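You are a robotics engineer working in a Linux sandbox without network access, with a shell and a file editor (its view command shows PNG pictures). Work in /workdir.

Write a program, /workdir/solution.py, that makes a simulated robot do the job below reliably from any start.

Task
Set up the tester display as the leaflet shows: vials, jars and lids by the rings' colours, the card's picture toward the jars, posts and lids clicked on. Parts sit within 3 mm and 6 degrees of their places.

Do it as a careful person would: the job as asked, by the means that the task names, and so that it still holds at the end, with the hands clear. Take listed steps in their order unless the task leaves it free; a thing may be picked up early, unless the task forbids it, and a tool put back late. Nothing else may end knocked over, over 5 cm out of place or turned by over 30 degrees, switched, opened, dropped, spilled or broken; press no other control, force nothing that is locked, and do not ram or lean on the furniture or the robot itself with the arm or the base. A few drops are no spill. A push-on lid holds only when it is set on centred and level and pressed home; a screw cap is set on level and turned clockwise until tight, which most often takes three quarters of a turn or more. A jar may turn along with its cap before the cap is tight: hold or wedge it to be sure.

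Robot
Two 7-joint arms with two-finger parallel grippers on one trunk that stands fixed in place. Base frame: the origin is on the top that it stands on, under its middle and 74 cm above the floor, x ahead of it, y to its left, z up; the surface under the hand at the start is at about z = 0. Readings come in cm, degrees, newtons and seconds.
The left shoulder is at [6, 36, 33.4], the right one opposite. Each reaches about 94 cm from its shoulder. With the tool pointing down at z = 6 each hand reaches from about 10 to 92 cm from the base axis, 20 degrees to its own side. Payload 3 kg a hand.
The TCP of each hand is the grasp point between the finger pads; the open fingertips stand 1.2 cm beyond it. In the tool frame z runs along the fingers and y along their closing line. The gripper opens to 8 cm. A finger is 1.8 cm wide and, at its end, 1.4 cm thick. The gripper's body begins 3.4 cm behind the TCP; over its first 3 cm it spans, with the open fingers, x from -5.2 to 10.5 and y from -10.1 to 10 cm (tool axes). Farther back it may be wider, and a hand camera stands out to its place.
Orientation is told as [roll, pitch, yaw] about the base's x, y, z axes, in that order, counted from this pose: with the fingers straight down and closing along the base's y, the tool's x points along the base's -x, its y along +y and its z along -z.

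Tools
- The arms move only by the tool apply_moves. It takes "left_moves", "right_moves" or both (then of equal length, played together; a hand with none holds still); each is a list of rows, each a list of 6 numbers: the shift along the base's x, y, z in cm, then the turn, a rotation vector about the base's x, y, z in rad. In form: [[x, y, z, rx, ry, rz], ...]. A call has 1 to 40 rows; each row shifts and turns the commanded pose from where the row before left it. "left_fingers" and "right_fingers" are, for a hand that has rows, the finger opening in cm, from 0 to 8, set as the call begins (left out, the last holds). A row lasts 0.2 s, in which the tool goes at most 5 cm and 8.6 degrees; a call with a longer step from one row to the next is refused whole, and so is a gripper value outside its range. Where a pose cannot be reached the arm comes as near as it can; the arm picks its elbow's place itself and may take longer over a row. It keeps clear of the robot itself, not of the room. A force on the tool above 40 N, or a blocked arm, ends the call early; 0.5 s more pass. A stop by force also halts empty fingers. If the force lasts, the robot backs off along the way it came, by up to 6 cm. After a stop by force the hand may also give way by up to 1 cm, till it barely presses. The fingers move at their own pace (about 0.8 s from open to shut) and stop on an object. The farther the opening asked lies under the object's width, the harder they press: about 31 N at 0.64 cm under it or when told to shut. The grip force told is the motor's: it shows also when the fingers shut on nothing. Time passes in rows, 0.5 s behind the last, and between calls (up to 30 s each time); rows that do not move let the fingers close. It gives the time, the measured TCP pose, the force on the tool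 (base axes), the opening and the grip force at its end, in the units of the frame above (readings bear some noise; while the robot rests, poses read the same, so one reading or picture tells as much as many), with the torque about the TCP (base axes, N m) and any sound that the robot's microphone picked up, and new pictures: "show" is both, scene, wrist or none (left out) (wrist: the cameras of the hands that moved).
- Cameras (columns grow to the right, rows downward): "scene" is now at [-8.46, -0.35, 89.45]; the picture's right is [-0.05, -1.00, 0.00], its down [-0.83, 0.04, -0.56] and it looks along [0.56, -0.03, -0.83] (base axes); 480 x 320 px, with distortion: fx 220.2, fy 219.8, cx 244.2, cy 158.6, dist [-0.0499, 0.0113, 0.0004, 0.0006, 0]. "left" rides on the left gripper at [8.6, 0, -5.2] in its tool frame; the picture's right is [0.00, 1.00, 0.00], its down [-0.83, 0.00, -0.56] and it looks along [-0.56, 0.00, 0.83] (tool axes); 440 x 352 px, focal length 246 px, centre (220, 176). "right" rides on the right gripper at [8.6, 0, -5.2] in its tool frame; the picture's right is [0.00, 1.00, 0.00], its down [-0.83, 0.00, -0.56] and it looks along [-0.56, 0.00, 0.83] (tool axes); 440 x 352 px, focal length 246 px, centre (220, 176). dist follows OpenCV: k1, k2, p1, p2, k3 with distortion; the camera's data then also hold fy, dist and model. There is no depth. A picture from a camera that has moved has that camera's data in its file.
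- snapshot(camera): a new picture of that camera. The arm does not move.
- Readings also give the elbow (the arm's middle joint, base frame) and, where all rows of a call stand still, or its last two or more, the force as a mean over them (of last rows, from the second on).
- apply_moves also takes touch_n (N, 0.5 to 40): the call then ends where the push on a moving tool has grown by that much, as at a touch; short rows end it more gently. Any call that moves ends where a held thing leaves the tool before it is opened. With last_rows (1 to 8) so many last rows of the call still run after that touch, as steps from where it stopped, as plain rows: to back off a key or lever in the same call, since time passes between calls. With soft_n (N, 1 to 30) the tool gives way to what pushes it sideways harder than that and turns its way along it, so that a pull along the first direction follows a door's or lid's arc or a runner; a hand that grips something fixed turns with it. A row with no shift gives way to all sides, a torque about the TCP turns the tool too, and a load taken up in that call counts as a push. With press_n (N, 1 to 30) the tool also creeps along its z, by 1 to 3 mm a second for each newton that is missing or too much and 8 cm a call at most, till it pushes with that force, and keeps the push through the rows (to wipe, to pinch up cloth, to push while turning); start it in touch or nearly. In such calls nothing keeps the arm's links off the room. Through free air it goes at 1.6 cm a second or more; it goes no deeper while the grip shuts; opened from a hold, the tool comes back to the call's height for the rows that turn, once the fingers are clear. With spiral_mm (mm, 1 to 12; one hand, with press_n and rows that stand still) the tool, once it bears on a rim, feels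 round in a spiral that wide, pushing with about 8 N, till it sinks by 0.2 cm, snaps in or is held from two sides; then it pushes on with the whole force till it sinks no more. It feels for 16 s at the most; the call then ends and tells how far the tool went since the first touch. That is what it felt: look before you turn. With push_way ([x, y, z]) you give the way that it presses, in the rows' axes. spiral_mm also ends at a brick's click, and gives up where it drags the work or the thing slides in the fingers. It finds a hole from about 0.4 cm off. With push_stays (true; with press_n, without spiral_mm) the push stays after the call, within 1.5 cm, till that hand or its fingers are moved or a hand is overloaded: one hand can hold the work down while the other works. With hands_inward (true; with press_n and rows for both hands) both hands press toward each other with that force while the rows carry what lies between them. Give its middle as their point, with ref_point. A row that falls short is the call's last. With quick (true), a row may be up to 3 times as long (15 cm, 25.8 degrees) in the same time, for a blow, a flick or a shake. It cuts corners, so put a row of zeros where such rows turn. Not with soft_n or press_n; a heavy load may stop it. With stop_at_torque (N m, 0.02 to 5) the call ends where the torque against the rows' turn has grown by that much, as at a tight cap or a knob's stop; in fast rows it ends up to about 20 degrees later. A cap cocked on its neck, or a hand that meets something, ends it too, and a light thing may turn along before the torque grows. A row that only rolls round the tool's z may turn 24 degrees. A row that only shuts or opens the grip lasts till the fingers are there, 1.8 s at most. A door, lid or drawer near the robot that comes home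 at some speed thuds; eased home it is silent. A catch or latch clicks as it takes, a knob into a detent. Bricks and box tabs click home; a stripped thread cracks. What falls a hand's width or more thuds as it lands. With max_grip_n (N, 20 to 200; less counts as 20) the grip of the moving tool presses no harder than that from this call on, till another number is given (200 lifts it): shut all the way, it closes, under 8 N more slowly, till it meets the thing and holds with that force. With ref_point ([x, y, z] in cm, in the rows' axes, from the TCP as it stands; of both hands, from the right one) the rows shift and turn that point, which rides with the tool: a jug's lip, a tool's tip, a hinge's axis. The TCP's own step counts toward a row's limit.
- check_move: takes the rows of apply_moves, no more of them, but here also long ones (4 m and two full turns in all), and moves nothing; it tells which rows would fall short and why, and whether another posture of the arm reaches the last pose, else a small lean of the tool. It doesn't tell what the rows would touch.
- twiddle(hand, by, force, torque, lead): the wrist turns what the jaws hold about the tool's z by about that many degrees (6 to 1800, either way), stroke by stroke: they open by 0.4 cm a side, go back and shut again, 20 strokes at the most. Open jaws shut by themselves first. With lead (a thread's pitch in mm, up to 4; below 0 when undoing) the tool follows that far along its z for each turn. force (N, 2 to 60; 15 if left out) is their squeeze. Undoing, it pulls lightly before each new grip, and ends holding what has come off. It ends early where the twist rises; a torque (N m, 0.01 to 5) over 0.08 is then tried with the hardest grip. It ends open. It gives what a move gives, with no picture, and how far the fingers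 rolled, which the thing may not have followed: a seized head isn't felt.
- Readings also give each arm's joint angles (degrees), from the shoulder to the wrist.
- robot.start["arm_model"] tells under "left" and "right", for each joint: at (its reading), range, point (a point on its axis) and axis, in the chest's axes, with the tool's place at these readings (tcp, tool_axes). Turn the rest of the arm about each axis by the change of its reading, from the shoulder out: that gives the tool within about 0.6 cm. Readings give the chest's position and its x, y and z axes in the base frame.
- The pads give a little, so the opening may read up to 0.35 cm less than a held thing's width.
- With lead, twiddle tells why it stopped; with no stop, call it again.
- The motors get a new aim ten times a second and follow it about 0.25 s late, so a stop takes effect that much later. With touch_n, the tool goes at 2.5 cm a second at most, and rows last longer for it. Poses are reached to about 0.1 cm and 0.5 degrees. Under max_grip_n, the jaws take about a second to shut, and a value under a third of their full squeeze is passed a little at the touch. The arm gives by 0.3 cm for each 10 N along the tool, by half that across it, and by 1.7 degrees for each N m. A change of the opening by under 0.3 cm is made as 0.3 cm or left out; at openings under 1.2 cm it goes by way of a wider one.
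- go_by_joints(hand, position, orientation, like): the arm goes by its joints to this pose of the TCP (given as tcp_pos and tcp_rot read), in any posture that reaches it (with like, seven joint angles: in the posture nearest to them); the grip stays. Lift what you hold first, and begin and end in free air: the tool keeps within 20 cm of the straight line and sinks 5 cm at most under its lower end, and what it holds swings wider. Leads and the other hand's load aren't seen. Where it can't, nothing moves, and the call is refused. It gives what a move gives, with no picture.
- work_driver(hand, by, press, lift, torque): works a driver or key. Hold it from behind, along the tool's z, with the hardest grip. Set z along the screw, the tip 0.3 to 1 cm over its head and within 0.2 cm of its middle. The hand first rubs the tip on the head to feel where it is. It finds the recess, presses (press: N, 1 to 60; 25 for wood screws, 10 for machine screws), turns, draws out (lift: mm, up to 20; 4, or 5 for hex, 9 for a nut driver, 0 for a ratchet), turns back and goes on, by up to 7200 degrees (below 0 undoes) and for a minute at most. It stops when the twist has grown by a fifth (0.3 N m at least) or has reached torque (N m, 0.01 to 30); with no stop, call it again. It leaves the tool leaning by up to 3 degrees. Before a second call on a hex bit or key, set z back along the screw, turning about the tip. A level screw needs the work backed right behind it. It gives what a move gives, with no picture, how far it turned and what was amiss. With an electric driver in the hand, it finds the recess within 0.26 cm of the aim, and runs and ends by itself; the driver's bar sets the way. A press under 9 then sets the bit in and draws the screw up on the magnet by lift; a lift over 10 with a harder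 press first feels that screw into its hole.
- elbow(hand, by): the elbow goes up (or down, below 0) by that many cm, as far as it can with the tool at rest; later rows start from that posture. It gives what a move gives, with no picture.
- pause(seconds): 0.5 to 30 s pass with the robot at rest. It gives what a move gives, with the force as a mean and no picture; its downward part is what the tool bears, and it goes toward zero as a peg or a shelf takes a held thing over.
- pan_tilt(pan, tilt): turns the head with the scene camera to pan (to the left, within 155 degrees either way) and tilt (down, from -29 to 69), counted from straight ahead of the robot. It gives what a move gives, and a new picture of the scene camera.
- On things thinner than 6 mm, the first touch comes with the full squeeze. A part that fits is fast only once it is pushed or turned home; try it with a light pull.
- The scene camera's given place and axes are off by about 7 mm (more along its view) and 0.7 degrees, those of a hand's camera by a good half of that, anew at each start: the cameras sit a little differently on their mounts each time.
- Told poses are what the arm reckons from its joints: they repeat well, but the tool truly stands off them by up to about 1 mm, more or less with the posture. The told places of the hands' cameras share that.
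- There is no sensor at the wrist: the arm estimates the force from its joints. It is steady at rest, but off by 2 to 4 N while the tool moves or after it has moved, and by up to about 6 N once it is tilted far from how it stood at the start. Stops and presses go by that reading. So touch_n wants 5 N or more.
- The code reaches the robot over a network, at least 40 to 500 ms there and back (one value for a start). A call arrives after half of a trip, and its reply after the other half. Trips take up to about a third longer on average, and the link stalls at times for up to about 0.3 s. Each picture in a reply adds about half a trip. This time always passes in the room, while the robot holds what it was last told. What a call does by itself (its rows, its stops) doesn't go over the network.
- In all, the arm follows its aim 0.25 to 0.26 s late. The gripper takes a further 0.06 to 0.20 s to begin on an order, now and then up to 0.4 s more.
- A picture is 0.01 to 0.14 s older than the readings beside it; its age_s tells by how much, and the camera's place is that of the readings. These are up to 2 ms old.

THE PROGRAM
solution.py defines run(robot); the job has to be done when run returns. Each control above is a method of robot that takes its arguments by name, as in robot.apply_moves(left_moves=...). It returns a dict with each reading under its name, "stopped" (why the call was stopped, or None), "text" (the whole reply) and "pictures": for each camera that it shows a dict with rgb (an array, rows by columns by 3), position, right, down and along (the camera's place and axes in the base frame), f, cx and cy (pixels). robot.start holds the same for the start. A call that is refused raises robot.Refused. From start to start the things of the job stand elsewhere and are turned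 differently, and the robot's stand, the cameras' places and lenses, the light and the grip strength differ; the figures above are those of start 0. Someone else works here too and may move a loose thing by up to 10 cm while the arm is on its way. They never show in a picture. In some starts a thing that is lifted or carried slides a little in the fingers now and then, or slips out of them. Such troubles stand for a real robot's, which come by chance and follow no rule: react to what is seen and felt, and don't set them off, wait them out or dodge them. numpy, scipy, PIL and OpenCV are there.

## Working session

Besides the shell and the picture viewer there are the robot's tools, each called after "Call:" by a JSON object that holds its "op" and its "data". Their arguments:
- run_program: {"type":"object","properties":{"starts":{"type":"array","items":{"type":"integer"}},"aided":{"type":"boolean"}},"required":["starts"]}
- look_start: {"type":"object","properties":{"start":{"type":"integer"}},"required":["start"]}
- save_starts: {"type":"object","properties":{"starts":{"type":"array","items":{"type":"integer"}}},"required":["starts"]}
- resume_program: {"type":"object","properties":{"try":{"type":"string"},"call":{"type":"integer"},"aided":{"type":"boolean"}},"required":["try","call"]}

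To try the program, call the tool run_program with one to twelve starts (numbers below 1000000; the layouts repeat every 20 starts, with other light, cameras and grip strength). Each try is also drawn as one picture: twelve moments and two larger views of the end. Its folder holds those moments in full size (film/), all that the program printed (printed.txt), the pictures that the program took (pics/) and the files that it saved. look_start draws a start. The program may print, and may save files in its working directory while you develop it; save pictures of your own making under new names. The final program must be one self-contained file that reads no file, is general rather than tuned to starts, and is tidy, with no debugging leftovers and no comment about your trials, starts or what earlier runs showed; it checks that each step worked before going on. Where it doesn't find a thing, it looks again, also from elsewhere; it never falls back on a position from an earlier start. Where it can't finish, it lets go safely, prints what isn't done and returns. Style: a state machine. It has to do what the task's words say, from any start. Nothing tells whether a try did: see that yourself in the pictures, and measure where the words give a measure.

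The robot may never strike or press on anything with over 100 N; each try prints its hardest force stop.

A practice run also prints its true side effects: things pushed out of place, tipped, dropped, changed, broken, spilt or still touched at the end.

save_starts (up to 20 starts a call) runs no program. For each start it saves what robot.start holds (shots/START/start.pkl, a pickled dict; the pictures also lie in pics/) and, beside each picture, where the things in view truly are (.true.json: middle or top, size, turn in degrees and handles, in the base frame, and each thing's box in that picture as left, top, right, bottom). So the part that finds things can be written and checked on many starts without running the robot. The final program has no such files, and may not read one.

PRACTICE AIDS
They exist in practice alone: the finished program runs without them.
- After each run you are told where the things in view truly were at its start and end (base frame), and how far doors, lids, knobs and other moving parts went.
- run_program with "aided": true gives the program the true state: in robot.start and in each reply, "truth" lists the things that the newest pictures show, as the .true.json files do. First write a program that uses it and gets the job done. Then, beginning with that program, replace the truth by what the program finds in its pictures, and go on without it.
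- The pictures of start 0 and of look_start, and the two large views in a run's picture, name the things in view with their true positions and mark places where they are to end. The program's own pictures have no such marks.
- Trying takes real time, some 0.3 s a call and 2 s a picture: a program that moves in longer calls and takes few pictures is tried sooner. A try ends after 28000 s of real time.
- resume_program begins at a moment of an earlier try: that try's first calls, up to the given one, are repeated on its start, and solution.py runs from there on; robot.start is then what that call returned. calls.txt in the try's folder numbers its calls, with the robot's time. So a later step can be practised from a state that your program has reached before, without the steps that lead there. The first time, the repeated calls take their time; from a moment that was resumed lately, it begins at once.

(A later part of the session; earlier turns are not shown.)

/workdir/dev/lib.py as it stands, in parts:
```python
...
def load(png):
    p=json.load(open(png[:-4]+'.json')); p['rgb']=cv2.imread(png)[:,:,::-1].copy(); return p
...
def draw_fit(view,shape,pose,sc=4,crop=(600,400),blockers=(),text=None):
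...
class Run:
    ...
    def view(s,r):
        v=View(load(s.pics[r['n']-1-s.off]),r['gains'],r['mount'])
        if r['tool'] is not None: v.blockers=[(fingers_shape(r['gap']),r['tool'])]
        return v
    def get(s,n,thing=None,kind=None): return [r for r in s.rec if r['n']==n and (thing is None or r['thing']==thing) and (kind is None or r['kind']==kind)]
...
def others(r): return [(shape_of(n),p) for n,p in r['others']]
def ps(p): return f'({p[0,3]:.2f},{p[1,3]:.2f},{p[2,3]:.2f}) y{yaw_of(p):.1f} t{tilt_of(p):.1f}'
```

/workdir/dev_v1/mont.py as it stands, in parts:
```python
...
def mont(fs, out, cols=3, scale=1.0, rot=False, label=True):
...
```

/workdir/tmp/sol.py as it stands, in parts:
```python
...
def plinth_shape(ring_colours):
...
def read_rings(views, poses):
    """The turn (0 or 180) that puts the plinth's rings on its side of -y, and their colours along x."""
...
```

```bash
cd /workdir/dev; cat p7_job.py
```

```text
# -------------------------------------------------------------------------------------- job

MOST_TRIES = 8                      # troubles with one part before it is given up
HOVER = 1.0                         # a held part is measured this far above its seat's rim


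class Job:
    """The state machine: each state is a method that returns the next one."""

    def __init__(self, robot):
        self.robot = robot
        self.arms = [Arm(robot, name) for name in ("left", "right")]
        self.arm = self.world = self.part = self.plan = self.goal = None
        self.setbacks = self.misses = self.inspections = 0
        self.ready = False

    def run(self):
        state = self.survey_table
        while state:
            try:
                state = state()
            except (Trouble, self.robot.Refused) as trouble:
                print(f"{state.__name__} ({self.part or 'table'}): {trouble}")
                self.setbacks += 1
                state = self.recover if self.setbacks < 60 else self.finish if state != self.finish else None

    # Helpers

    def use(self, arm):
        for other in self.arms:
            if other is not arm:
                other.park()
        self.arm = arm

    def scene_view(self):
        self.use(None)
        picture = self.robot.snapshot(camera="scene")["pictures"]["scene"]
        rgb = np.asarray(picture["rgb"])
        return View(picture, white_balance(rgb[len(rgb) // 3:, rgb.shape[1] // 4:-rgb.shape[1] // 4]))

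    def go_to_look(self, point, distance, lean, headings, arms=None):
        """Brings a hand's camera to where it sees a point; tells whether any can get there."""
        choice = plan_look(self.world, arms or self.arms, point, distance, lean, headings)
        if choice:
            self.use(choice[0])
            self.arm.fly(choice[1])
            self.arm.glide(choice[1], fingers=8)
        return bool(choice)

    def check_hold(self):
        if abs(self.arm.gap - self.plan.grip.width) > min(0.45, 0.7 * self.plan.grip.width):
            raise Trouble(f"it is not in the fingers, which stand {self.arm.gap:.2f} cm apart")

    def locate_base(self, view, base):
        """Measures the plinth afresh in a view, and then whatever stands between it and a seat."""
        if base is not self.world.plinth:
            self.locate_base(view, base.base)
        match = self.world.match(view, base, STANDING if base is self.world.plinth else SEATED)
        if match.quality > LIKELY:
            self.world.carry_along(base, match.pose)
        elif base is self.world.plinth:
            match = self.world.find(view, base, base.middle, 12.0)
            if not match.score:
                raise Trouble("the plinth is not seen where it stood")
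            self.world.carry_along(base, match.pose)

    def locate_held(self, view):
        """Measures how the part sits in the fingers, in which it may have slid or swung."""
        arm, part = self.arm, self.part
        doubt = covariance_of((0.3, 0.1, 0.4, 0.6, 4, 0.6), arm.pose[:3, :3])
        others = self.world.bodies(part)
        match = fit(view, part.shape, part.pose, doubt, others)
        if match.quality < SURE:
            starts = [arm.pose @ pose_of((x, 0, z), turn("y", swing)) @ arm.hold
                      for x in (0, -0.4, 0.4) for z in (0, 0.4, 0.9) for swing in (0, -10, 10)]
            match = max((fit(view, part.shape, pose, doubt, others, (10, 6, 4, 2, 1.5)) for pose in starts),
                        key=lambda match: match.quality)
        if match.quality > LIKELY:
            part.observe(match)
            arm.hold = inverse(arm.pose) @ part.pose

    def seat_of(self, part):
        seat = part.base.pose @ part.seat
        return seat if part.kind == "card" else part.shape.nearest_alike(seat, part.pose)

    def height_over_seat(self):
        return self.part.pose[2, 3] - self.seat_of(self.part)[2, 3]

    def cross_to(self, goal):
        """Takes the hand and its load up, over and down to a pose."""
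        arm = self.arm
        height = plan_route(arm, goal, self.world.bodies(arm.held))
        for pose in (raised(arm.aim, height), raised(goal, height), goal):
            if arm.miss(pose) > 0.3:
                arm.glide(pose, step=3.0)
                self.check_hold()

    def let_go(self):
        """Opens the fingers a little and draws them off the part."""
        arm = self.arm
        arm.set_fingers(self.plan.grip.width + RELEASE_PLAY)
        top = apply(arm.held.pose, arm.held.shape.skin)[:, 2].max()
        arm.held = None
        arm.rise(top + 7.0, step=2.0)

    def look_at_seat(self, view, part):
        """Measures a part that should be in its seat; None if the view does not show it there."""
        match = self.world.match(view, part, covariance_of((0.3, 0.3, 0.2, 2, 2, 3)))
        return match if match.quality > LIKELY and match.in_view > 0.35 else None

    # Getting ready

    def survey_table(self):
        """Finds the plinth and what is in the way, with the head's camera."""
        plinth, leaflet = plinth_shape(COLOURS).cue, leaflet_shape()
        for pan, tilt in ((None, None), (0, 56), (20, 52), (-20, 52), (0, 66)):
            if pan is not None:
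                self.robot.pan_tilt(pan=pan, tilt=tilt)
            scene = self.scene_view()
            found, stand = best_match(scene, plinth, (45, 0), 45), best_match(scene, leaflet, (25, 0), 45)
            if min(found.score, stand.score) > 0.72:
                break
        if found.score < SURE:
            raise Trouble("the plinth is not in sight")
        fixtures = [(Shape([Tube("white", 11.0, (0, 15)), Tube("white", 8.5, (15, 42))]), upright(*arm.shoulder[:2], 0))
                    for arm in self.arms]
        fixtures += clutter_in(scene, found.pose[:2, 3])
        if stand.score > SURE:
            fixtures.append((leaflet, stand.pose))
        self.world = World(fixtures)
        self.world.plinth.pose, self.world.plinth.score = found.pose, found.score
        return self.calibrate_cameras

    def calibrate_cameras(self):
        """Each hand looks at the plinth from several sides: that gives its camera's true place and the rings' colours."""
        world, plinth = self.world, self.world.plinth
        for arm in self.arms:
            pictures = []
            for heading, distance, lean in ((0, 34, -12), (110, 26, 0), (-125, 28, -25), (-40, 20, 8)):
                headings = [(abs(off) / 40, heading + off) for off in range(-60, 61, 20)]
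                if self.go_to_look(plinth.middle, distance, lean, headings, [arm]):
                    pictures.append((arm.picture(), arm.pose))
            if len(pictures) < 3:
                continue
            arm.gains = white_balance(np.hstack([picture["rgb"] for picture, _ in pictures]))
            views = [arm.view(picture) for picture, _ in pictures]
            for view, (_, pose) in zip(views, pictures):
                view.blockers = [(fingers_shape(8), pose)]
            matches = [best_match(view, plinth.shape.cue, plinth.middle, 12.0) for view in views]
            seen = [(view, plinth.shape.cue.nearest_alike(match.pose, plinth.pose))
                    for view, match in zip(views, matches) if match.score > LIKELY]
            if len(seen) < 2:
                raise Trouble(f"the {arm.name} camera does not see the plinth")
            views, poses = zip(*seen)
            if not world.parts:
                flip, colours = read_rings(views, poses)
                poses = [pose @ upright(0, 0, 0, flip) for pose in poses]
                plinth.shape = plinth_shape(colours)
                world.list_parts(colours)
            matches = [fit(view, plinth.shape, pose, covariance_of((1, 1, 1, 1.5, 1.5, 3))) for view, pose in zip(views, poses)]
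            arm.mount, plinth.pose = calibrate(views, matches)
        if not world.parts:
            raise Trouble("no hand gets a look at the plinth")
        self.ready = True
        return self.find_parts

    def find_parts(self):
        """Looks for the missing parts: where they were last seen, then all over the work area."""
        world = self.world

        def spots():
            yield from [part.middle * [1, 1, 0] for part in world.parts if not part.score and part.pose is not None]
            yield from world.places_to_search(self.scene_view())

        for count, spot in enumerate(spots()):
            wanted = 50 * (count + self.setbacks)
            headings = [(abs(wrap(heading - wanted)) / 180, heading) for heading in range(-180, 180, 30)]
            if self.go_to_look(spot, 38, -18, headings):
                view = self.arm.view()
                world.update(view)
                world.scan(view, spot, 27.0)
            if all(part.score for part in world.parts if part.tries < MOST_TRIES):
                break
        for part in world.parts:
            part.tries += 0 if part.score else MOST_TRIES // 2
        return self.choose_part

    # One part

    def choose_part(self):
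        """The next part in the leaflet's order; of equals one that lies, else the easiest."""
        world = self.world
        due = [part for part in world.parts if not part.placed and part.tries < MOST_TRIES
               and (part.base is world.plinth or part.base.placed)]
        if not due:
            return self.inspect_display
        due = [part for part in due if part.kind == due[0].kind]
        self.part = due[0]
        if not all(part.score for part in due):
            return self.find_parts
        plans = [(plan_transfer(world, self.arms, part), part) for part in due]
        plans = [(plan.cost - 100 * (tilt_of(part.pose) > 45), index) for index, (plan, part) in enumerate(plans) if plan]
        self.part, self.misses = due[min(plans)[1] if plans else 0], 0
        return self.size_up if self.part.kind in ("riser", "card") or not plans else self.approach

    def size_up(self):
        """Looks at a long part from its side, which shows both ends and where the card's picture is."""
        part, world = self.part, self.world
        headings = [(abs(off) / 30 + 0.3 * (side == (90 if part.tries % 2 else -90)), yaw_of(part.pose) + side + off)
                    for side in (90, -90) for off in range(-45, 46, 15)]
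        if not self.go_to_look(part.middle, 27, 0 if part.kind == "card" else -15, headings):
            raise Trouble("no hand gets a look at it")
        view = self.arm.view()
        world.update(view, but=[part])
        if not world.discover(view, part, part.middle, 12.0):
            part.score = 0.0
            raise Trouble("it is not where it was")
        if part.kind == "card":
            facing = shows_picture(view, part.pose)
            if facing is None:
                raise Trouble("its faces are not in view")
            part.pose = part.pose @ upright(0, 0, 0, 0 if facing else 180)
        return self.approach

    def approach(self):
        """Comes down over the part in two stages, looking at each, and follows it if it has been moved."""
        part, world = self.part, self.world
        for stage, above in enumerate((10.0, 2.2, 2.2, 2.2)):
            self.plan = plan_transfer(world, [self.arm] if stage else self.arms, part)
            if self.plan is None:
                raise Trouble("no grip is free and in reach")
            self.use(self.plan.arm)
            arm, expected = self.arm, part.pose
            top = apply(part.pose, part.shape.skin)[:, 2].max()
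            pose = raised(self.plan.pick, top + above)
            if not stage:
                arm.fly(pose)
            elif arm.miss(raised(pose, arm.pose[2, 3])) > 2.0:
                height = plan_route(arm, pose, world.bodies())
                arm.rise(height)
                arm.glide(raised(pose, height))
            arm.glide(pose, fingers=self.plan.grip.width + PICK_PLAY if stage else 8)
            gone = world.update(arm.view())
            if part in gone or not part.score:
                part.score = 0.0
                raise Trouble("it is not where it was")
            shift = part.shape.separation(expected, part.pose)
            if shift > 2.5 and part.kind in ("riser", "card"):
                raise Trouble("it has been moved")
            if stage and shift < 0.4:
                return self.grasp
        raise Trouble("it does not stay in place")

    def grasp(self):
        arm, part, grip = self.arm, self.part, self.plan.grip
        rest = part.shape.nearest_alike(part.resting_pose(), self.plan.pick @ inverse(grip.pose))
        pick = rest @ grip.pose
        if arm.miss(raised(pick, arm.pose[2, 3])) > 0.25:
            arm.glide(raised(pick, arm.aim[2, 3]))
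        if arm.touch_down(pick, newtons=9, step=0.5) and arm.pose[2, 3] > pick[2, 3] + 0.5:
            raise Trouble("the fingers met something on the way down")
        arm.set_fingers(0)
        self.check_hold()
        # The pads centre the part and square it up; its place along them stays as it was seen.
        off = twist_between(inverse(grip.pose), inverse(arm.pose) @ rest)
        arm.held, arm.hold = part, nudged(inverse(grip.pose), off * [1, 0, 1, 0, 1, 0])
        swing = 0.4 if tilt_of(rest) < 0.1 else 1.5
        part.believe(arm.pose @ arm.hold, covariance_of((0.1, 0.05, 0.15, 0.3, swing, 0.3), arm.pose[:3, :3]))
        self.plan.pick = arm.pose
        arm.glide(shifted(arm.aim, 3.0 * UP), step=1.0)
        self.check_hold()
        return self.carry

    def carry(self):
        arm, part = self.arm, self.part
        place = plan_place(self.world, arm, part, arm.hold, self.plan.grip.width)[1]
        if place is None:
            return self.put_back
        self.cross_to(shifted(place, (SINKS[part.kind] + HOVER) * UP))
        return self.align

    def align(self):
        """Measures the held part and its seat in one picture, and brings the one over the other."""
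        arm, part = self.arm, self.part
        for _ in range(4):
            view = arm.view()
            if part.kind != "card":
                self.locate_held(view)
            self.locate_base(view, part.base)
            self.goal = self.seat_of(part) @ inverse(arm.hold)
            hover = shifted(self.goal, (SINKS[part.kind] + HOVER) * UP)
            if arm.miss(hover) < 0.5:
                return self.insert
            self.cross_to(hover)
        raise Trouble("it cannot be brought over its seat")

    def insert(self):
        """Lowers the part until it touches, and tells by the depth whether it went in."""
        arm, sink = self.arm, SINKS[self.part.kind]
        arm.glide(shifted(self.goal, (sink + 0.4) * UP))
        arm.heard = []
        arm.touch_down(shifted(self.goal, -0.3 * UP), step=0.25)
        if self.height_over_seat() > 0.6 * sink and self.misses:
            arm.press(10, 0.2, spiral_mm=3)
            arm.press(2, 0.6)
        self.check_hold()
        if self.height_over_seat() < 0.6 * sink:
            return self.press if self.part.kind in CLICKS else self.release
        self.misses += 1
        raise Trouble("it stands on the rim of its seat")

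    def press(self):
        """Presses a post or lid home until it clicks."""
        arm = self.arm
        for _ in range(2):
            if not arm.heard:
                arm.press(30, 1.4)
        arm.press(2, 0.8)
        if not arm.heard:
            raise Trouble("it does not click")
        return self.release

    def release(self):
        part = self.part
        self.let_go()
        part.placed, part.pose = True, self.seat_of(part)
        return self.verify

    def verify(self):
        """Checks in a picture that the part sits where it should, if need be from the display's front."""
        part, front = self.part, yaw_of(self.world.plinth.pose) + 90
        match = None
        for side in (None, 0, 40, -40)[part.kind == "card":]:
            if side is not None:
                headings = [(abs(off) / 30, front + side + off) for off in range(-45, 46, 15)]
                if not self.go_to_look(part.middle, 25, 0, headings):
                    continue
            view = self.arm.view()
            self.locate_base(view, part.base)
            match = self.look_at_seat(view, part)
            if match and not out_of_place(part, match.pose, self.seat_of(part)):
                if part.kind == "riser":
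                    part.pose = part.shape.nearest_alike(part.pose, part.base.pose)
                print(f"{part}: set")
                return self.choose_part
            if match and side is not None:
                break
        part.placed, part.score = False, 0.0
        if match:
            part.observe(match)
        raise Trouble("it does not sit in its place")

    # When something goes wrong, and the end

    def recover(self):
        """Goes on with a part that is still held; otherwise clears the hand and begins the step anew."""
        if not self.ready:
            return self.survey_table if self.setbacks < 4 else self.finish
        arm, part = self.arm, self.part
        if part:
            part.tries += 1
        if arm and arm.held:
            arm.play(STILL)
            if abs(arm.gap - self.plan.grip.width) < min(0.45, 0.7 * self.plan.grip.width):
                if part.tries > MOST_TRIES + 2:
                    self.let_go()
                    return self.choose_part
                arm.glide(shifted(arm.aim, 1.5 * UP), step=1.0)
                return self.carry if part.tries < MOST_TRIES else self.put_back
            arm.held, part.score = None, 0.0
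        if arm and not arm.parked:
            arm.set_fingers(max(arm.gap, self.plan.grip.width if self.plan else 0) + RELEASE_PLAY)
            arm.rise(FLYING_HEIGHT, step=2.0)
        return self.choose_part

    def put_back(self):
        """Sets the held part down where it was taken from."""
        arm = self.arm
        self.part.tries += 1
        self.cross_to(shifted(self.plan.pick, 2.5 * UP))
        arm.touch_down(shifted(self.plan.pick, -0.3 * UP))
        self.let_go()
        return self.choose_part

    def inspect_display(self):
        """Looks the finished display over from both front corners."""
        self.part = None
        return self.finish

    def finish(self):
        if self.arm and self.arm.held:
            self.put_back()
        self.use(None)
        undone = [str(part) for part in self.world.parts if not part.placed] if self.ready else ["everything"]
        print(f"Not done: {', '.join(undone)}" if undone else "The display is set up.")


def out_of_place(part, pose, seat):
    twist = twist_between(part.shape.nearest_alike(seat, pose), pose)
    return np.linalg.norm(twist[:2]) > 0.3 or abs(twist[2]) > 0.3 or np.degrees(np.linalg.norm(twist[3:])) > 5


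def run(robot):
    Job(robot).run()
```

```bash
cd /workdir/dev; cat tail.py lib.py ed.py lg.sh mont.py build.sh; ls /workdir/runs
```

```text
# ---- development instrumentation (not part of the final program)
import pickle as _pickle, time as _time, os as _os, traceback as _tb, sys as _sys
np.set_printoptions(precision=2, suppress=True, linewidth=220)
_LOG = open('log.txt', 'w'); _T0 = _time.time(); _REC = []; _PIC = [0]; _CALL = [0]; _SIMT = [0.0]
def _log(*a):
    print(f'[{_CALL[0]:3d} {_SIMT[0]:5.0f}s r{_time.time()-_T0:4.0f}]', *a, file=_LOG, flush=True)
def _ps(p):
    return f'({p[0,3]:.2f},{p[1,3]:.2f},{p[2,3]:.2f}) y{yaw_of(p):.1f} t{tilt_of(p):.1f}'
class _Proxy:
    def __init__(s, r): s._r = r; s.start = r.start; s.Refused = r.Refused
    def __getattr__(s, name):
        f = getattr(s._r, name)
        def call(**k):
            rep = f(**k); _CALL[0] += 1
            if rep.get('t') is not None: _SIMT[0] = rep['t']
            h = k.get('hand') or ('left' if 'left_moves' in k else 'right' if 'right_moves' in k else None)
            if h:
                o = {a: b for a, b in k.items() if 'moves' not in a and a not in ('hand', 'position', 'orientation', 'like')}
                n = len(k.get(h + '_moves', []))
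                _log('   ', name[:5], h[0], n, o or '', rep[h+'_tcp_pos'], rep[h+'_tcp_rot'], 'F', rep[h+'_wrist_force'], 'g', rep[h+'_finger_gap'], 'J', [round(a) for a in rep[h+'_joint angles']], 'ez', rep[h+'_elbow'][2],
                     'STOP ' + str(rep['stopped']) if rep['stopped'] else '', 'HEARD ' + str(rep['heard']) if rep.get('heard') else '')
                if 'out of reach' in rep['text'] or 'spiral_mm' in k: _log('      TEXT', rep['text'][:600].replace('\n', ' | '))
            for c, p in (rep.get('pictures') or {}).items():
                _PIC[0] += 1; p['n'] = _PIC[0]; _log('    pic', _PIC[0], c)
            return rep
        return call
_view_init = View.__init__
def _vi(self, picture, gains, mount=None):
    _view_init(self, picture, gains, mount); self.n = picture.get('n'); self.gains = gains; self.mount = mount
View.__init__ = _vi
def _wrap(cls, name, after):
    f = getattr(cls, name)
    def g(self, *a, **k):
        r = f(self, *a, **k); after(self, r, *a, **k); return r
    g.__name__ = name; setattr(cls, name, g)
_JOB = [None]
def _rec(kind, view, thing, m):
    j = _JOB[0]
    _REC.append(dict(kind=kind, n=view.n, cam=j.arm.name if j.arm else None, gains=view.gains, mount=view.mount, thing=str(thing), pose=m.pose, q=m.quality, v=m.in_view, tool=j.arm.pose if j.arm else None, gap=j.arm.gap if j.arm else None, state=j.state_name,
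                     target=thing is j.part, others=[(str(t), t.pose) for t in (j.world.plinth, *j.world.parts) if t.score and t is not thing]))
def _am(self, m, view, thing, *a, **k):
    _rec('match', view, thing, m)
    if thing is _JOB[0].part or thing.placed or thing is self.plinth or (m.in_view >= .4 and m.quality < .55):
        _log('  match', view.n, thing, f'q{m.quality:.2f} v{m.in_view:.2f}', _ps(m.pose), 'd', twist_between(thing.pose, m.pose)[:3])
_wrap(World, 'match', _am)
def _af(self, m, view, thing, *a, **k):
    _rec('find', view, thing, m); _log('  find', view.n, thing, f'q{m.quality:.2f} v{m.in_view:.2f}', _ps(m.pose) if m.score else '')
_wrap(World, 'find', _af)
def _ao(self, r, m):
    j = _JOB[0]
    if j.arm and j.arm.held is self:
        f = np.kron(np.eye(2), j.arm.pose[:3, :3].T); sc = np.array([1, 1, 1, 57.3, 57.3, 57.3]); p0 = j.arm.pose @ j.arm.hold
        _log('  held', self, f'q{m.quality:.2f} v{m.in_view:.2f}', 'meas', f @ twist_between(p0, m.pose) * sc, 'sd', np.sqrt(np.diag(f @ m.covariance @ f.T)) * sc, 'used', f @ twist_between(p0, self.pose) * sc)
        class V: n = _PIC[0]; gains = j.arm.gains; mount = j.arm.mount
        _rec('held', V, self, m)
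_wrap(Thing, 'observe', _ao)
_play = Arm.play
def _pl(self, rows, fingers=None, **o):
    aim = self.aim
    for row in rows: aim = nudged(aim, np.array(row))
    rep = _play(self, rows, fingers, **o)
    if not rep['stopped'] and 'press_n' not in o: _ERR.append((_CALL[0], self.name, _JOB[0].state_name, twist_between(aim, self.pose)))
    return rep
Arm.play = _pl; _ERR = []
_calibrate = calibrate
def calibrate(views, matches):
    mount, pose = _calibrate(views, matches)
    _log('  calib', mount[:3, 3], np.degrees(Rotation.from_matrix(mount[:3, :3]).as_rotvec()), _ps(pose), [round(m.quality, 2) for m in matches], views[0].gains)
    for v, m in zip(views, matches): _log('     res', twist_between(m.pose, v.pose @ inverse(v.told @ mount) @ pose) * [1, 1, 1, 57.3, 57.3, 57.3])
    return mount, pose
_plan_transfer = plan_transfer
def plan_transfer(world, arms, thing, *a, **k):
    t = _time.time(); p = _plan_transfer(world, arms, thing, *a, **k)
    _log('  plan', thing, _ps(thing.pose), p and (p.arm.name, tuple(vars(p.grip).values()), round(heading_of(p.pick)), round(heading_of(p.place)), round(p.cost, 2)), f'{_time.time()-t:.1f}s')
    return p
_STATES = [n for n in 'survey_table calibrate_cameras find_parts choose_part size_up approach grasp carry align insert press release verify recover put_back inspect_display finish set_aside'.split() if hasattr(Job, n)]
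class _Stop(BaseException): pass
def _state(name):
    f = getattr(Job, name)
    def g(self):
        self.state_name = name
        extra = f'h{self.height_over_seat():.2f} off {(self.part.pose[:2,3]-self.seat_of(self.part)[:2,3])}' if name in ('press', 'release', 'verify') or (name == 'recover' and self.arm and self.arm.held) else ''
        _log('==', name, self.part, extra)
        if name in ('choose_part', 'recover', 'carry', 'find_parts'):
            r = self.robot; self.robot = None
            for a in self.arms: a.robot = None
            _save(self, name)
            self.robot = r
            for a in self.arms: a.robot = r
        if _STOP(self, name): raise _Stop()
        try: return f(self)
        except Trouble as e:
            _log('!! TROUBLE', name, self.part, e); raise
    g.__name__ = name; setattr(Job, name, g)
class _P(_pickle.Pickler):
    def persistent_id(self, o):
        if isinstance(o, type) and o.__name__ in globals() and globals()[o.__name__] is o: return o.__name__
        if isinstance(o, dict) and o and isinstance(next(iter(o.values())), Outline): return 'dict'
class _U(_pickle.Unpickler):
    def persistent_load(self, k): return {} if k == 'dict' else globals()[k]
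def _save(job, name):
    if name != 'carry':
        with open(f'state_{_CALL[0]:04d}.pkl', 'wb') as f: _P(f).dump((job, name, _CALL[0], _PIC[0]))
for _n in _STATES: _state(_n)
_STOP = lambda job, name: False
_RESUME = None
def run(robot):
    r = _Proxy(robot)
    try:
        if _RESUME:
            job, name, _CALL[0], _ = _U(open(_RESUME, 'rb')).load(); job.robot = r
            for a in job.arms: a.robot = r
            for t in job.world.parts:
                mk = globals()[t.kind + '_shape']; t.shape = mk(t.colour) if t.colour else mk()
            job.survey_table = getattr(job, name)
        else:
            job = Job(r)
        _JOB[0] = job; job.run()
    except _Stop: print('stopped early')
    except Exception: _tb.print_exc(file=_LOG); _tb.print_exc(file=_sys.stdout)
    finally:
        j = _JOB[0]
        if j and j.world:
            for t in (j.world.plinth, *j.world.parts): _log('END', t, t.placed, round(t.score, 2), t.pose is not None and (t.middle, _ps(t.pose)))
        _pickle.dump(_REC, open('rec.pkl', 'wb')); _pickle.dump(_ERR, open('err.pkl', 'wb')); _LOG.flush()
        print(f'calls {_CALL[0]} pics {_PIC[0]} sim {_SIMT[0]:.0f}s real {_time.time()-_T0:.0f}s')
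import warnings, glob, json, pickle, time, os
import numpy as np, cv2
_src=''.join(open(f).read() for f in sorted(glob.glob('/workdir/dev/p[0-9]_*.py')))
open('/workdir/tmp/sol.py','w').write(_src)
import sys; sys.path.insert(0,'/workdir/tmp'); sys.path.insert(0,'/workdir/dev')
from sol import *
from mont import mont
np.set_printoptions(precision=2,suppress=True,linewidth=200)
def load(png):
    p=json.load(open(png[:-4]+'.json')); p['rgb']=cv2.imread(png)[:,:,::-1].copy(); return p
def draw(view,items,sc=2,crop=None,text=None):
    im=cv2.resize((np.sqrt(view.linear)*255).astype(np.uint8)[:,:,::-1],None,fx=sc,fy=sc,interpolation=cv2.INTER_CUBIC); U=[]
    for s,pose in items:
        px=np.linalg.norm(apply(pose,s.middle)-view.eye)/view.focal
        o=outline_of(s,pose,view.eye,max(1.5,7/sc)*px,0.02)
        uv=(view.project(apply(pose,o.points))+.5)*sc-.5; U.append(uv)
        for u in np.clip(uv,-9999,9999): cv2.circle(im,tuple(int(round(a)) for a in u),1 if sc>1.5 else 0,(0,255,0),-1)
    if crop:
        U=np.vstack(U); m=(U.min(0)+U.max(0))/2
        im=cv2.getRectSubPix(im,crop,(float(np.clip(m[0],0,im.shape[1]-1)),float(np.clip(m[1],0,im.shape[0]-1))))
    if text: cv2.putText(im,text,(4,16),0,0.5,(0,0,255),1)
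    return im
def truth(s):
    return json.load(open(f'/workdir/shots/{s%20}/pics/000_scene.true.json'))['things']
def draw_fit(view,shape,pose,sc=4,crop=(600,400),blockers=(),text=None):
    im=cv2.resize((np.sqrt(view.linear)*255).astype(np.uint8)[:,:,::-1],None,fx=sc,fy=sc,interpolation=cv2.INTER_CUBIC)
    pixel=max(np.linalg.norm(apply(pose,shape.middle)-view.eye),8.0)/view.focal
    o=visible_outline(view,shape,pose,view.may_hide(shape,pose,blockers))[0]
    uv=(view.project(apply(pose,shape.skin))+.5)*sc-.5
    if len(o.points):
        off,w,n=find_edges(view,o,pose,1.5)
        uv=(view.project(apply(pose,o.points))+.5)*sc-.5
        g=np.minimum(2*w,1)*ramp(np.abs(off),1.3,0.6)
        for u,k,st in zip(np.clip(uv,-9999,9999),g,np.linalg.norm(o.step,axis=1)): cv2.circle(im,tuple(int(round(a)) for a in u),2 if st>.7 and sc>2.5 else 1,(0,int(255*k),int(255*(1-k))),-1)
    if crop:
        m=(uv.min(0)+uv.max(0))/2
        im=cv2.getRectSubPix(im,crop,(float(np.clip(m[0],0,im.shape[1]-1)),float(np.clip(m[1],0,im.shape[0]-1))))
    if text: cv2.putText(im,text,(4,16),0,0.5,(0,0,255),1)
    return im

class Run:
    def __init__(s,name):
        s.dir=glob.glob(f'/workdir/runs/{name}*')[0] if not name.startswith('/') else name
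        s.rec=pickle.load(open(s.dir+'/rec.pkl','rb'))
        s.pics=[f for f in sorted(glob.glob(s.dir+'/pics/*.png'),key=lambda f:int(f.split('/')[-1].split('_')[0])) if not f.split('/')[-1].startswith('000_')]
        s.first=min(r['n'] for r in s.rec) if s.rec else 1
        s.off=0
    def view(s,r):
        v=View(load(s.pics[r['n']-1-s.off]),r['gains'],r['mount'])
        if r['tool'] is not None: v.blockers=[(fingers_shape(r['gap']),r['tool'])]
        return v
    def get(s,n,thing=None,kind=None): return [r for r in s.rec if r['n']==n and (thing is None or r['thing']==thing) and (kind is None or r['kind']==kind)]
    def show(s,n,thing,sc=4,crop=(560,460),kind=None,i=-1):
        r=s.get(n,thing,kind)[i]
        return draw_fit(s.view(r),shape_of(thing),r['pose'],sc,crop,others(r),f"{n} {thing} q{r['q']:.2f}")
_sh={}
def shape_of(name):
    if name not in _sh:
        w=name.split()
        _sh[name]=plinth_shape(COLOURS) if name=='plinth' else globals()[w[-1]+'_shape'](*w[:-1])
    return _sh[name]
def others(r): return [(shape_of(n),p) for n,p in r['others']]
def ps(p): return f'({p[0,3]:.2f},{p[1,3]:.2f},{p[2,3]:.2f}) y{yaw_of(p):.1f} t{tilt_of(p):.1f}'
def sub(p,a,b,n=1):
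    p=f'/workdir/dev/{p}' if not p.startswith('/') else p
    import glob; p=glob.glob(p+'*')[0] if not p.endswith('.py') else p
    s=open(p).read(); assert s.count(a)>=1,(p,a); assert n==0 or s.count(a)==1,('many',p,a); open(p,'w').write(s.replace(a,b))
def between(p,a,b,new):
    import glob; p=glob.glob(f'/workdir/dev/{p}*')[0]
    s=open(p).read(); i=s.index(a); j=s.index(b,i+1) if b else len(s); open(p,'w').write(s[:i]+new+s[j:])
#!/bin/bash
# lg.sh RUN  : context before each trouble
f=$(ls -d /workdir/runs/$1*|head -1)/log.txt
grep -n -B${2:-4} "!! TROUBLE" $f | cut -c1-${3:-190} | head -${4:-40}
import sys, cv2, numpy as np, glob
def mont(fs, out, cols=3, scale=1.0, rot=False, label=True):
    ims=[]
    for f in fs:
        im=cv2.imread(f) if isinstance(f,str) else f
        if rot: im=im[::-1,::-1].copy()
        if im.shape[:2]!=(352,440) and isinstance(f,str): im=cv2.resize(im,(440,352))
        if scale!=1: im=cv2.resize(im,None,fx=scale,fy=scale,interpolation=cv2.INTER_CUBIC)
        if label and isinstance(f,str): cv2.putText(im,f.split('/')[-1][:-4],(4,16),0,0.5,(0,0,255),1)
        ims.append(im)
    while len(ims)%cols: ims.append(np.zeros_like(ims[0]))
    cv2.imwrite(out,np.vstack([np.hstack(ims[i:i+cols]) for i in range(0,len(ims),cols)]))
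if __name__=='__main__':
    run=sys.argv[1]; a,b=int(sys.argv[2]),int(sys.argv[3])
    cols=int(sys.argv[4]) if len(sys.argv)>4 else 3
    sc=float(sys.argv[5]) if len(sys.argv)>5 else 1
    fs=sorted(glob.glob(glob.glob(f'/workdir/runs/{run}*')[0]+'/pics/*.png'))
    fs=[f for f in fs if not f.split('/')[-1].startswith('000')][a:b]
    mont(fs,sys.argv[6] if len(sys.argv)>6 else '/workdir/tmp/a.png',cols,sc,rot=len(sys.argv)>7)
#!/bin/bash
# usage: build.sh [final] [extra python line]
cd /workdir
if [ "$1" = final ]; then cat dev/p[0-9]_*.py > solution.py; else cat dev/p[0-9]_*.py dev/tail.py > solution.py; echo "$1" >> solution.py; fi
python3 -m pyflakes solution.py 2>/dev/null | head; python3 -c "import ast;ast.parse(open('solution.py').read())"; wc -l solution.py
002_start1
003_start0
004_start0
005_start0
006_start0
007_start0
008_start0
009_start0
010_start0
010_start16
010_start18
011_start0
012_start0
013_start1
013_start2
013_start3
```

View /workdir/start0/pics/000_scene.png

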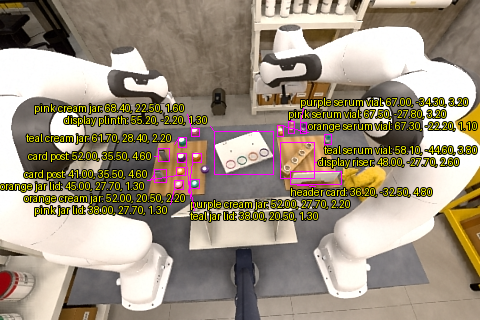

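```bash
cd /workdir; ls runs/013_start1 | head -50; for s in 1 2 3; do echo == $s; cat runs/013_start$s/printed.txt | cut -c1-150; done; cat shots/0/pics/000_scene.true.json | python3 -c "
import json,sys
d=json.load(sys.stdin)
for t in d['things']: print({k:v for k,v in t.items() if k!='box'})" | cut -c1-260
```

```text
calls.txt
err.pkl
film
film.png
log.txt
pics
printed.txt
rec.pkl
solution.py
state_0037.pkl
state_0061.pkl
state_0074.pkl
state_0085.pkl
state_0105.pkl
state_0128.pkl
state_0133.pkl
state_0135.pkl
state_0139.pkl
state_0148.pkl
state_0150.pkl
state_0157.pkl
state_0159.pkl
state_0166.pkl
state_0168.pkl
state_0175.pkl
state_0177.pkl
state_0180.pkl
== 1
align (post): the plinth is not seen where it stood
post: set
post: set
riser: set
size_up (card): it is not where it was
approach (card): it has been moved
approach (card): it has been moved
approach (card): it has been moved
approach (card): it has been moved
size_up (card): it is not where it was
stopped early
calls 180 pics 40 sim 307s real 296s
== 2
align (post): the plinth is not seen where it stood
post: set
post: set
riser: set
card: set
pink vial: set
purple vial: set
orange vial: set
approach (teal vial): no grip is free and in reach
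approach (teal vial): no grip is free and in reach
approach (teal vial): no grip is free and in reach
approach (teal vial): no grip is free and in reach
approach (teal vial): no grip is free and in reach
approach (teal vial): no grip is free and in reach
stopped early
calls 234 pics 51 sim 415s real 438s
== 3
insert (post): it stands on the rim of its seat
post: set
post: set
riser: set
card: set
orange vial: set
insert (pink vial): it stands on the rim of its seat
pink vial: set
purple vial: set
teal vial: set
purple jar: set
teal jar: set
orange jar: set
pink jar: set
approach (purple lid): it is not where it was
approach (purple lid): it is not where it was
approach (purple lid): it is not where it was
approach (purple lid): it is not where it was
approach (purple lid): it is not where it was
stopped early
calls 346 pics 74 sim 596s real 644s
{'name': 'display plinth', 'centre': [55.2, -2.2, 1.3], 'size': [24.4, 17.6, 2.6], 'yaw': -70.0, 'tilt': 0, 'foot_top_z': [0.0, 2.6]}
{'name': 'display riser', 'centre': [48.0, -27.7, 2.6], 'size': [21.6, 4.4, 4.0], 'yaw': 134.0, 'tilt': 0, 'foot_top_z': [0.6, 4.6]}
{'name': 'header card', 'centre': [36.2, -32.5, 4.8], 'size': [20.0, 0.4, 8.4], 'yaw': 90.0, 'tilt': 0, 'foot_top_z': [0.6, 9.0]}
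{'name': 'pink serum vial', 'centre': [67.5, -27.8, 3.2], 'size': [2.2, 2.2, 6.3], 'yaw': 174.0, 'tilt': 0, 'foot_top_z': [0.0, 6.3]}
{'name': 'pink cream jar', 'centre': [68.4, 22.5, 1.6], 'size': [3.8, 3.8, 3.1], 'yaw': -172.0, 'tilt': 0, 'foot_top_z': [0.0, 3.1]}
{'name': 'teal serum vial', 'centre': [58.1, -44.6, 3.8], 'size': [2.2, 2.2, 6.3], 'yaw': -179.0, 'tilt': 0, 'foot_top_z': [0.6, 6.9]}
{'name': 'teal cream jar', 'centre': [61.7, 28.4, 2.2], 'size': [3.8, 3.8, 3.1], 'yaw': -111.0, 'tilt': 0, 'foot_top_z': [0.6, 3.7]}
{'name': 'orange serum vial', 'centre': [67.3, -22.2, 1.1], 'size': [2.2, 2.2, 6.3], 'yaw': 96.0, 'tilt': 90, 'foot_top_z': [-0.4, 2.6]}
{'name': 'orange cream jar', 'centre': [52.0, 20.5, 2.2], 'size': [3.8, 3.8, 3.1], 'yaw': 90.0, 'tilt': 0, 'foot_top_z': [0.6, 3.7]}
{'name': 'purple serum vial', 'centre': [67.0, -34.3, 3.2], 'size': [2.2, 2.2, 6.3], 'yaw': -44.0, 'tilt': 0, 'foot_top_z': [0.0, 6.3]}
{'name': 'purple cream jar', 'centre': [52.0, 27.7, 2.2], 'size': [3.8, 3.8, 3.1], 'yaw': 90.0, 'tilt': 0, 'foot_top_z': [0.6, 3.7]}
{'name': 'card post', 'centre': [41.0, 35.5, 4.6], 'size': [2.6, 1.8, 8.0], 'yaw': 90.0, 'tilt': 0, 'foot_top_z': [0.6, 8.6]}
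{'name': 'card post', 'centre': [52.0, 35.5, 4.6], 'size': [2.6, 1.8, 8.0], 'yaw': 90.0, 'tilt': 0, 'foot_top_z': [0.6, 8.6]}
{'name': 'pink jar lid', 'centre': [38.0, 27.7, 1.3], 'size': [3.8, 3.8, 1.3], 'yaw': 90.0, 'tilt': 0, 'foot_top_z': [0.6, 1.9]}
{'name': 'teal jar lid', 'centre': [38.0, 20.5, 1.3], 'size': [3.8, 3.8, 1.3], 'yaw': 90.0, 'tilt': 0, 'foot_top_z': [0.6, 1.9]}
{'name': 'orange jar lid', 'centre': [45.0, 27.7, 1.3], 'size': [3.8, 3.8, 1.3], 'yaw': 90.0, 'tilt': 0, 'foot_top_z': [0.6, 1.9]}
```

```bash
cd /workdir/dev; cat > /workdir/tmp/t1.py <<'EOF'
from lib import *
for name in ('011_start0','012_start0','013_start1','013_start2','013_start3'):
    R=Run(name)
    print(name, len(R.pics))
    for r in R.rec:
        if r['thing']=='plinth' and r['kind']=='match': print('  ',r['n'],r['state'],r['cam'],f"q{r['q']:.2f} v{r['v']:.2f}",ps(r['pose']))
EOF
PYTHONPATH=/workdir/dev python3 /workdir/tmp/t1.py; grep -h "calib\|END plinth" /workdir/runs/013_start*/log.txt | cut -c1-200
```

```text
[  5     8s r   8] == calibrate_cameras None 
[ 20    36s r  31]   calib [-0.13  0.15 -0.35] [-0.03  0.22  0.16] (53.63,-4.30,-0.00) y156.6 t0.0 [np.float64(0.31), np.float64(0.94), np.float64(0.86), np.float64(0.93)] [1.27 1.14 1.  ]
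[ 37    71s r  59]   calib [-0.04 -0.01 -0.7 ] [ 0.15  0.05 -0.04] (53.62,-4.37,-0.01) y156.9 t0.0 [np.float64(0.92), np.float64(0.99), np.float64(0.97), np.float64(0.97)] [1.22 1.11 1.  ]
[180   307s r 296] END plinth False 1.0 (array([53.7 , -4.46,  1.24]), '(53.70,-4.46,-0.04) y157.1 t0.1')
[  5     7s r   7] == calibrate_cameras None 
[ 20    35s r  31]   calib [0.3  0.27 0.79] [-0.06 -0.13 -0.07] (51.29,3.29,0.00) y-107.0 t0.0 [np.float64(0.07), np.float64(0.78), np.float64(0.69), np.float64(0.78)] [1.   1.   1.02]
[ 37    70s r  60]   calib [ 0.17  0.25 -0.89] [0.3  0.11 0.15] (51.24,3.35,-0.01) y-106.8 t0.0 [np.float64(0.07), np.float64(0.83), np.float64(0.55), np.float64(0.7)] [1.13 1.05 1.  ]
[234   415s r 438] END plinth False 1.0 (array([51.25,  3.41,  1.23]), '(51.25,3.41,-0.04) y-106.5 t0.1')
[  5     6s r   7] == calibrate_cameras None 
[ 20    36s r  31]   calib [-0.16 -0.18 -0.03] [-0.03 -0.29 -0.29] (54.00,-6.26,-0.00) y177.3 t0.0 [np.float64(0.97), np.float64(0.98), np.float64(0.98), np.float64(0.98)] [1.01 1.01 1.  ]
[ 37    69s r  59]   calib [ 0.45 -0.39  0.73] [-0.45 -0.11 -0.28] (54.12,-6.16,0.00) y177.2 t0.0 [np.float64(0.48), np.float64(0.97), np.float64(0.98), np.float64(0.97)] [1.03 1.05 1.  ]
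[346   596s r 644] END plinth False 0.91 (array([53.86, -6.34,  1.41]), '(53.86,-6.33,0.14) y176.7 t0.2')Traceback (most recent call last):
  File "/workdir/tmp/t1.py", line 1, in <module>
    from lib import *
  File "/workdir/dev/lib.py", line 2, in <module>
    import numpy as np, cv2
ModuleNotFoundError: No module named 'cv2'
```

```bash
cd /workdir/dev; python3 - < /workdir/tmp/t1.py
```

```text
011_start0 13
012_start0 162
   16 align left q0.59 v0.65 (55.04,-2.12,-0.04) y-70.3 t0.1
   17 verify left q0.68 v0.92 (55.07,-2.13,-0.09) y-70.1 t0.1
   40 align left q0.71 v0.28 (55.16,-2.19,-0.05) y-70.2 t0.2
   41 verify left q0.83 v0.47 (55.06,-2.02,-0.06) y-70.0 t0.2
   72 align right q0.82 v0.45 (55.08,-2.10,-0.19) y-70.1 t0.1
   73 verify right q0.71 v0.73 (55.11,-2.12,-0.23) y-70.0 t0.2
   77 align left q0.73 v0.71 (55.00,-2.07,-0.06) y-70.0 t0.0
   78 align left q0.73 v0.63 (55.08,-1.99,-0.08) y-70.0 t0.1
   79 verify left q0.66 v0.67 (55.07,-2.03,-0.13) y-70.0 t0.1
   120 align right q0.86 v0.39 (54.94,-1.83,-0.09) y-69.6 t0.2
   121 verify right q0.81 v0.28 (54.83,-1.79,-0.18) y-69.9 t0.3
   147 align right q0.72 v0.36 (54.98,-1.92,-0.26) y-69.9 t0.2
   148 verify right q0.56 v0.37 (54.94,-1.87,-0.34) y-69.9 t0.2
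   151 align right q0.70 v0.29 (54.97,-1.86,-0.21) y-69.8 t0.3
   152 verify right q0.70 v0.31 (54.95,-1.85,-0.21) y-69.8 t0.4
   155 align right q0.86 v0.37 (54.89,-1.82,-0.15) y-69.7 t0.5
   156 verify right q0.72 v0.68 (54.94,-1.89,-0.25) y-69.8 t0.3
   159 align left q0.75 v0.37 (54.91,-1.87,0.04) y-69.7 t0.3
   160 verify left q0.86 v0.49 (54.91,-1.85,-0.06) y-69.8 t0.3
013_start1 40
   18 align left q0.38 v0.65 (53.65,-4.31,0.00) y156.7 t0.1
   19 align left q0.51 v0.66 (53.64,-4.33,-0.00) y156.7 t0.1
   20 verify left q0.94 v0.90 (53.64,-4.38,-0.05) y156.8 t0.1
   23 align left q0.62 v0.31 (53.69,-4.39,0.04) y156.8 t0.4
   24 verify left q0.63 v0.49 (53.63,-4.42,0.02) y156.7 t0.1
   28 align right q0.92 v0.43 (53.70,-4.42,-0.03) y157.2 t0.1
   29 verify right q0.98 v0.61 (53.70,-4.46,-0.04) y157.1 t0.1
013_start2 51
   17 align left q0.41 v0.61 (51.31,3.29,0.05) y-106.9 t0.1
   18 align left q0.45 v0.60 (51.31,3.27,0.07) y-106.9 t0.1
   19 verify left q0.55 v0.92 (51.30,3.32,0.04) y-106.7 t0.2
   22 align left q0.95 v0.25 (51.28,3.36,0.08) y-106.7 t0.4
   23 verify left q0.73 v0.46 (51.32,3.35,0.04) y-106.6 t0.2
   27 align right q0.86 v0.43 (51.23,3.39,0.00) y-106.4 t0.5
   28 verify right q0.92 v0.62 (51.25,3.41,0.00) y-106.4 t0.3
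   32 align left q0.99 v0.54 (51.32,3.32,0.02) y-106.8 t0.1
   33 verify left q0.72 v0.37 (51.30,3.35,-0.01) y-106.7 t0.1
   36 align right q0.48 v0.31 (51.24,3.38,-0.02) y-106.5 t0.2
   37 verify right q0.97 v0.33 (51.26,3.40,-0.03) y-106.4 t0.1
   40 align right q0.92 v0.34 (51.21,3.44,-0.02) y-106.4 t0.2
   41 verify right q0.99 v0.33 (51.20,3.44,-0.02) y-106.4 t0.2
   44 align right q0.92 v0.38 (51.23,3.44,-0.01) y-106.4 t0.3
   45 verify right q0.98 v0.36 (51.25,3.41,-0.04) y-106.5 t0.1
013_start3 74
   15 align left q0.79 v0.69 (54.13,-6.33,0.09) y178.0 t0.2
   16 align left q0.94 v0.68 (53.99,-6.27,0.05) y177.5 t0.2
   17 verify left q0.97 v0.90 (53.97,-6.23,-0.02) y177.6 t0.3
   20 align right q0.94 v0.25 (54.16,-6.08,0.10) y177.5 t0.4
   21 verify right q0.98 v0.47 (54.20,-6.08,0.06) y177.5 t0.4
   25 align right q0.89 v0.33 (54.18,-6.07,0.04) y177.6 t0.2
   26 verify right q0.99 v0.63 (54.18,-6.06,0.02) y177.4 t0.3
   30 align left q0.98 v0.65 (54.03,-6.18,0.02) y177.5 t0.4
   31 verify left q0.99 v0.45 (54.02,-6.17,-0.01) y177.5 t0.1
   34 align left q0.94 v0.31 (54.04,-6.16,0.03) y177.6 t0.0
   35 verify left q0.96 v0.33 (54.05,-6.14,-0.03) y177.5 t0.1
   38 align right q0.91 v0.52 (54.16,-6.06,0.05) y177.3 t0.1
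   39 align right q0.91 v0.52 (54.14,-6.05,0.06) y177.3 t0.0
   40 verify right q0.98 v0.65 (53.87,-6.24,0.01) y176.5 t0.1
   43 align right q0.92 v0.56 (53.89,-6.20,0.08) y176.6 t0.2
   44 verify right q0.97 v0.69 (53.90,-6.21,0.02) y176.5 t0.1
   47 align right q0.83 v0.03 (54.10,-6.10,0.07) y177.2 t0.1
   48 align right q0.91 v0.05 (53.94,-6.12,0.04) y176.4 t0.1
   49 verify right q1.00 v0.04 (54.01,-6.09,0.03) y176.5 t0.1
   52 align left q0.83 v0.37 (53.80,-6.28,0.05) y176.5 t0.2
   53 verify left q0.89 v0.50 (53.85,-6.28,0.07) y176.7 t0.2
   56 align left q0.79 v0.52 (53.82,-6.31,0.12) y176.6 t0.5
   57 verify left q0.85 v0.58 (53.78,-6.35,0.07) y176.5 t0.4
   60 align left q0.67 v0.36 (53.82,-6.29,0.14) y176.6 t0.4
   61 verify left q0.78 v0.45 (53.82,-6.29,0.07) y176.7 t0.1
   64 align left q0.67 v0.45 (53.79,-6.34,0.10) y176.6 t0.2
   65 verify left q0.75 v0.53 (53.86,-6.33,0.14) y176.7 t0.2
```

```bash
cd /workdir/dev; python3 - <<'EOF'
from lib import *
ims=[]
for name,n in (('013_start1',18),('013_start2',17),('013_start3',15),('013_start2',36),('013_start3',39),('013_start3',47)):
    R=Run(name)
    r=R.get(n,'plinth','match')[0]
    sh=pickle.load(open(R.dir+'/rec.pkl','rb'))
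    v=R.view(r)
    # ring colours
    flip,cols=read_rings([v],[r['pose']]) if n!=47 else (0,cols)
    ims.append(draw_fit(v,plinth_shape(cols),r['pose'],1.6,None,others(r),f"{name} {n} q{r['q']:.2f}"))
mont(ims,'/workdir/tmp/a.png',3)
EOF
```

```text
(no output)
```

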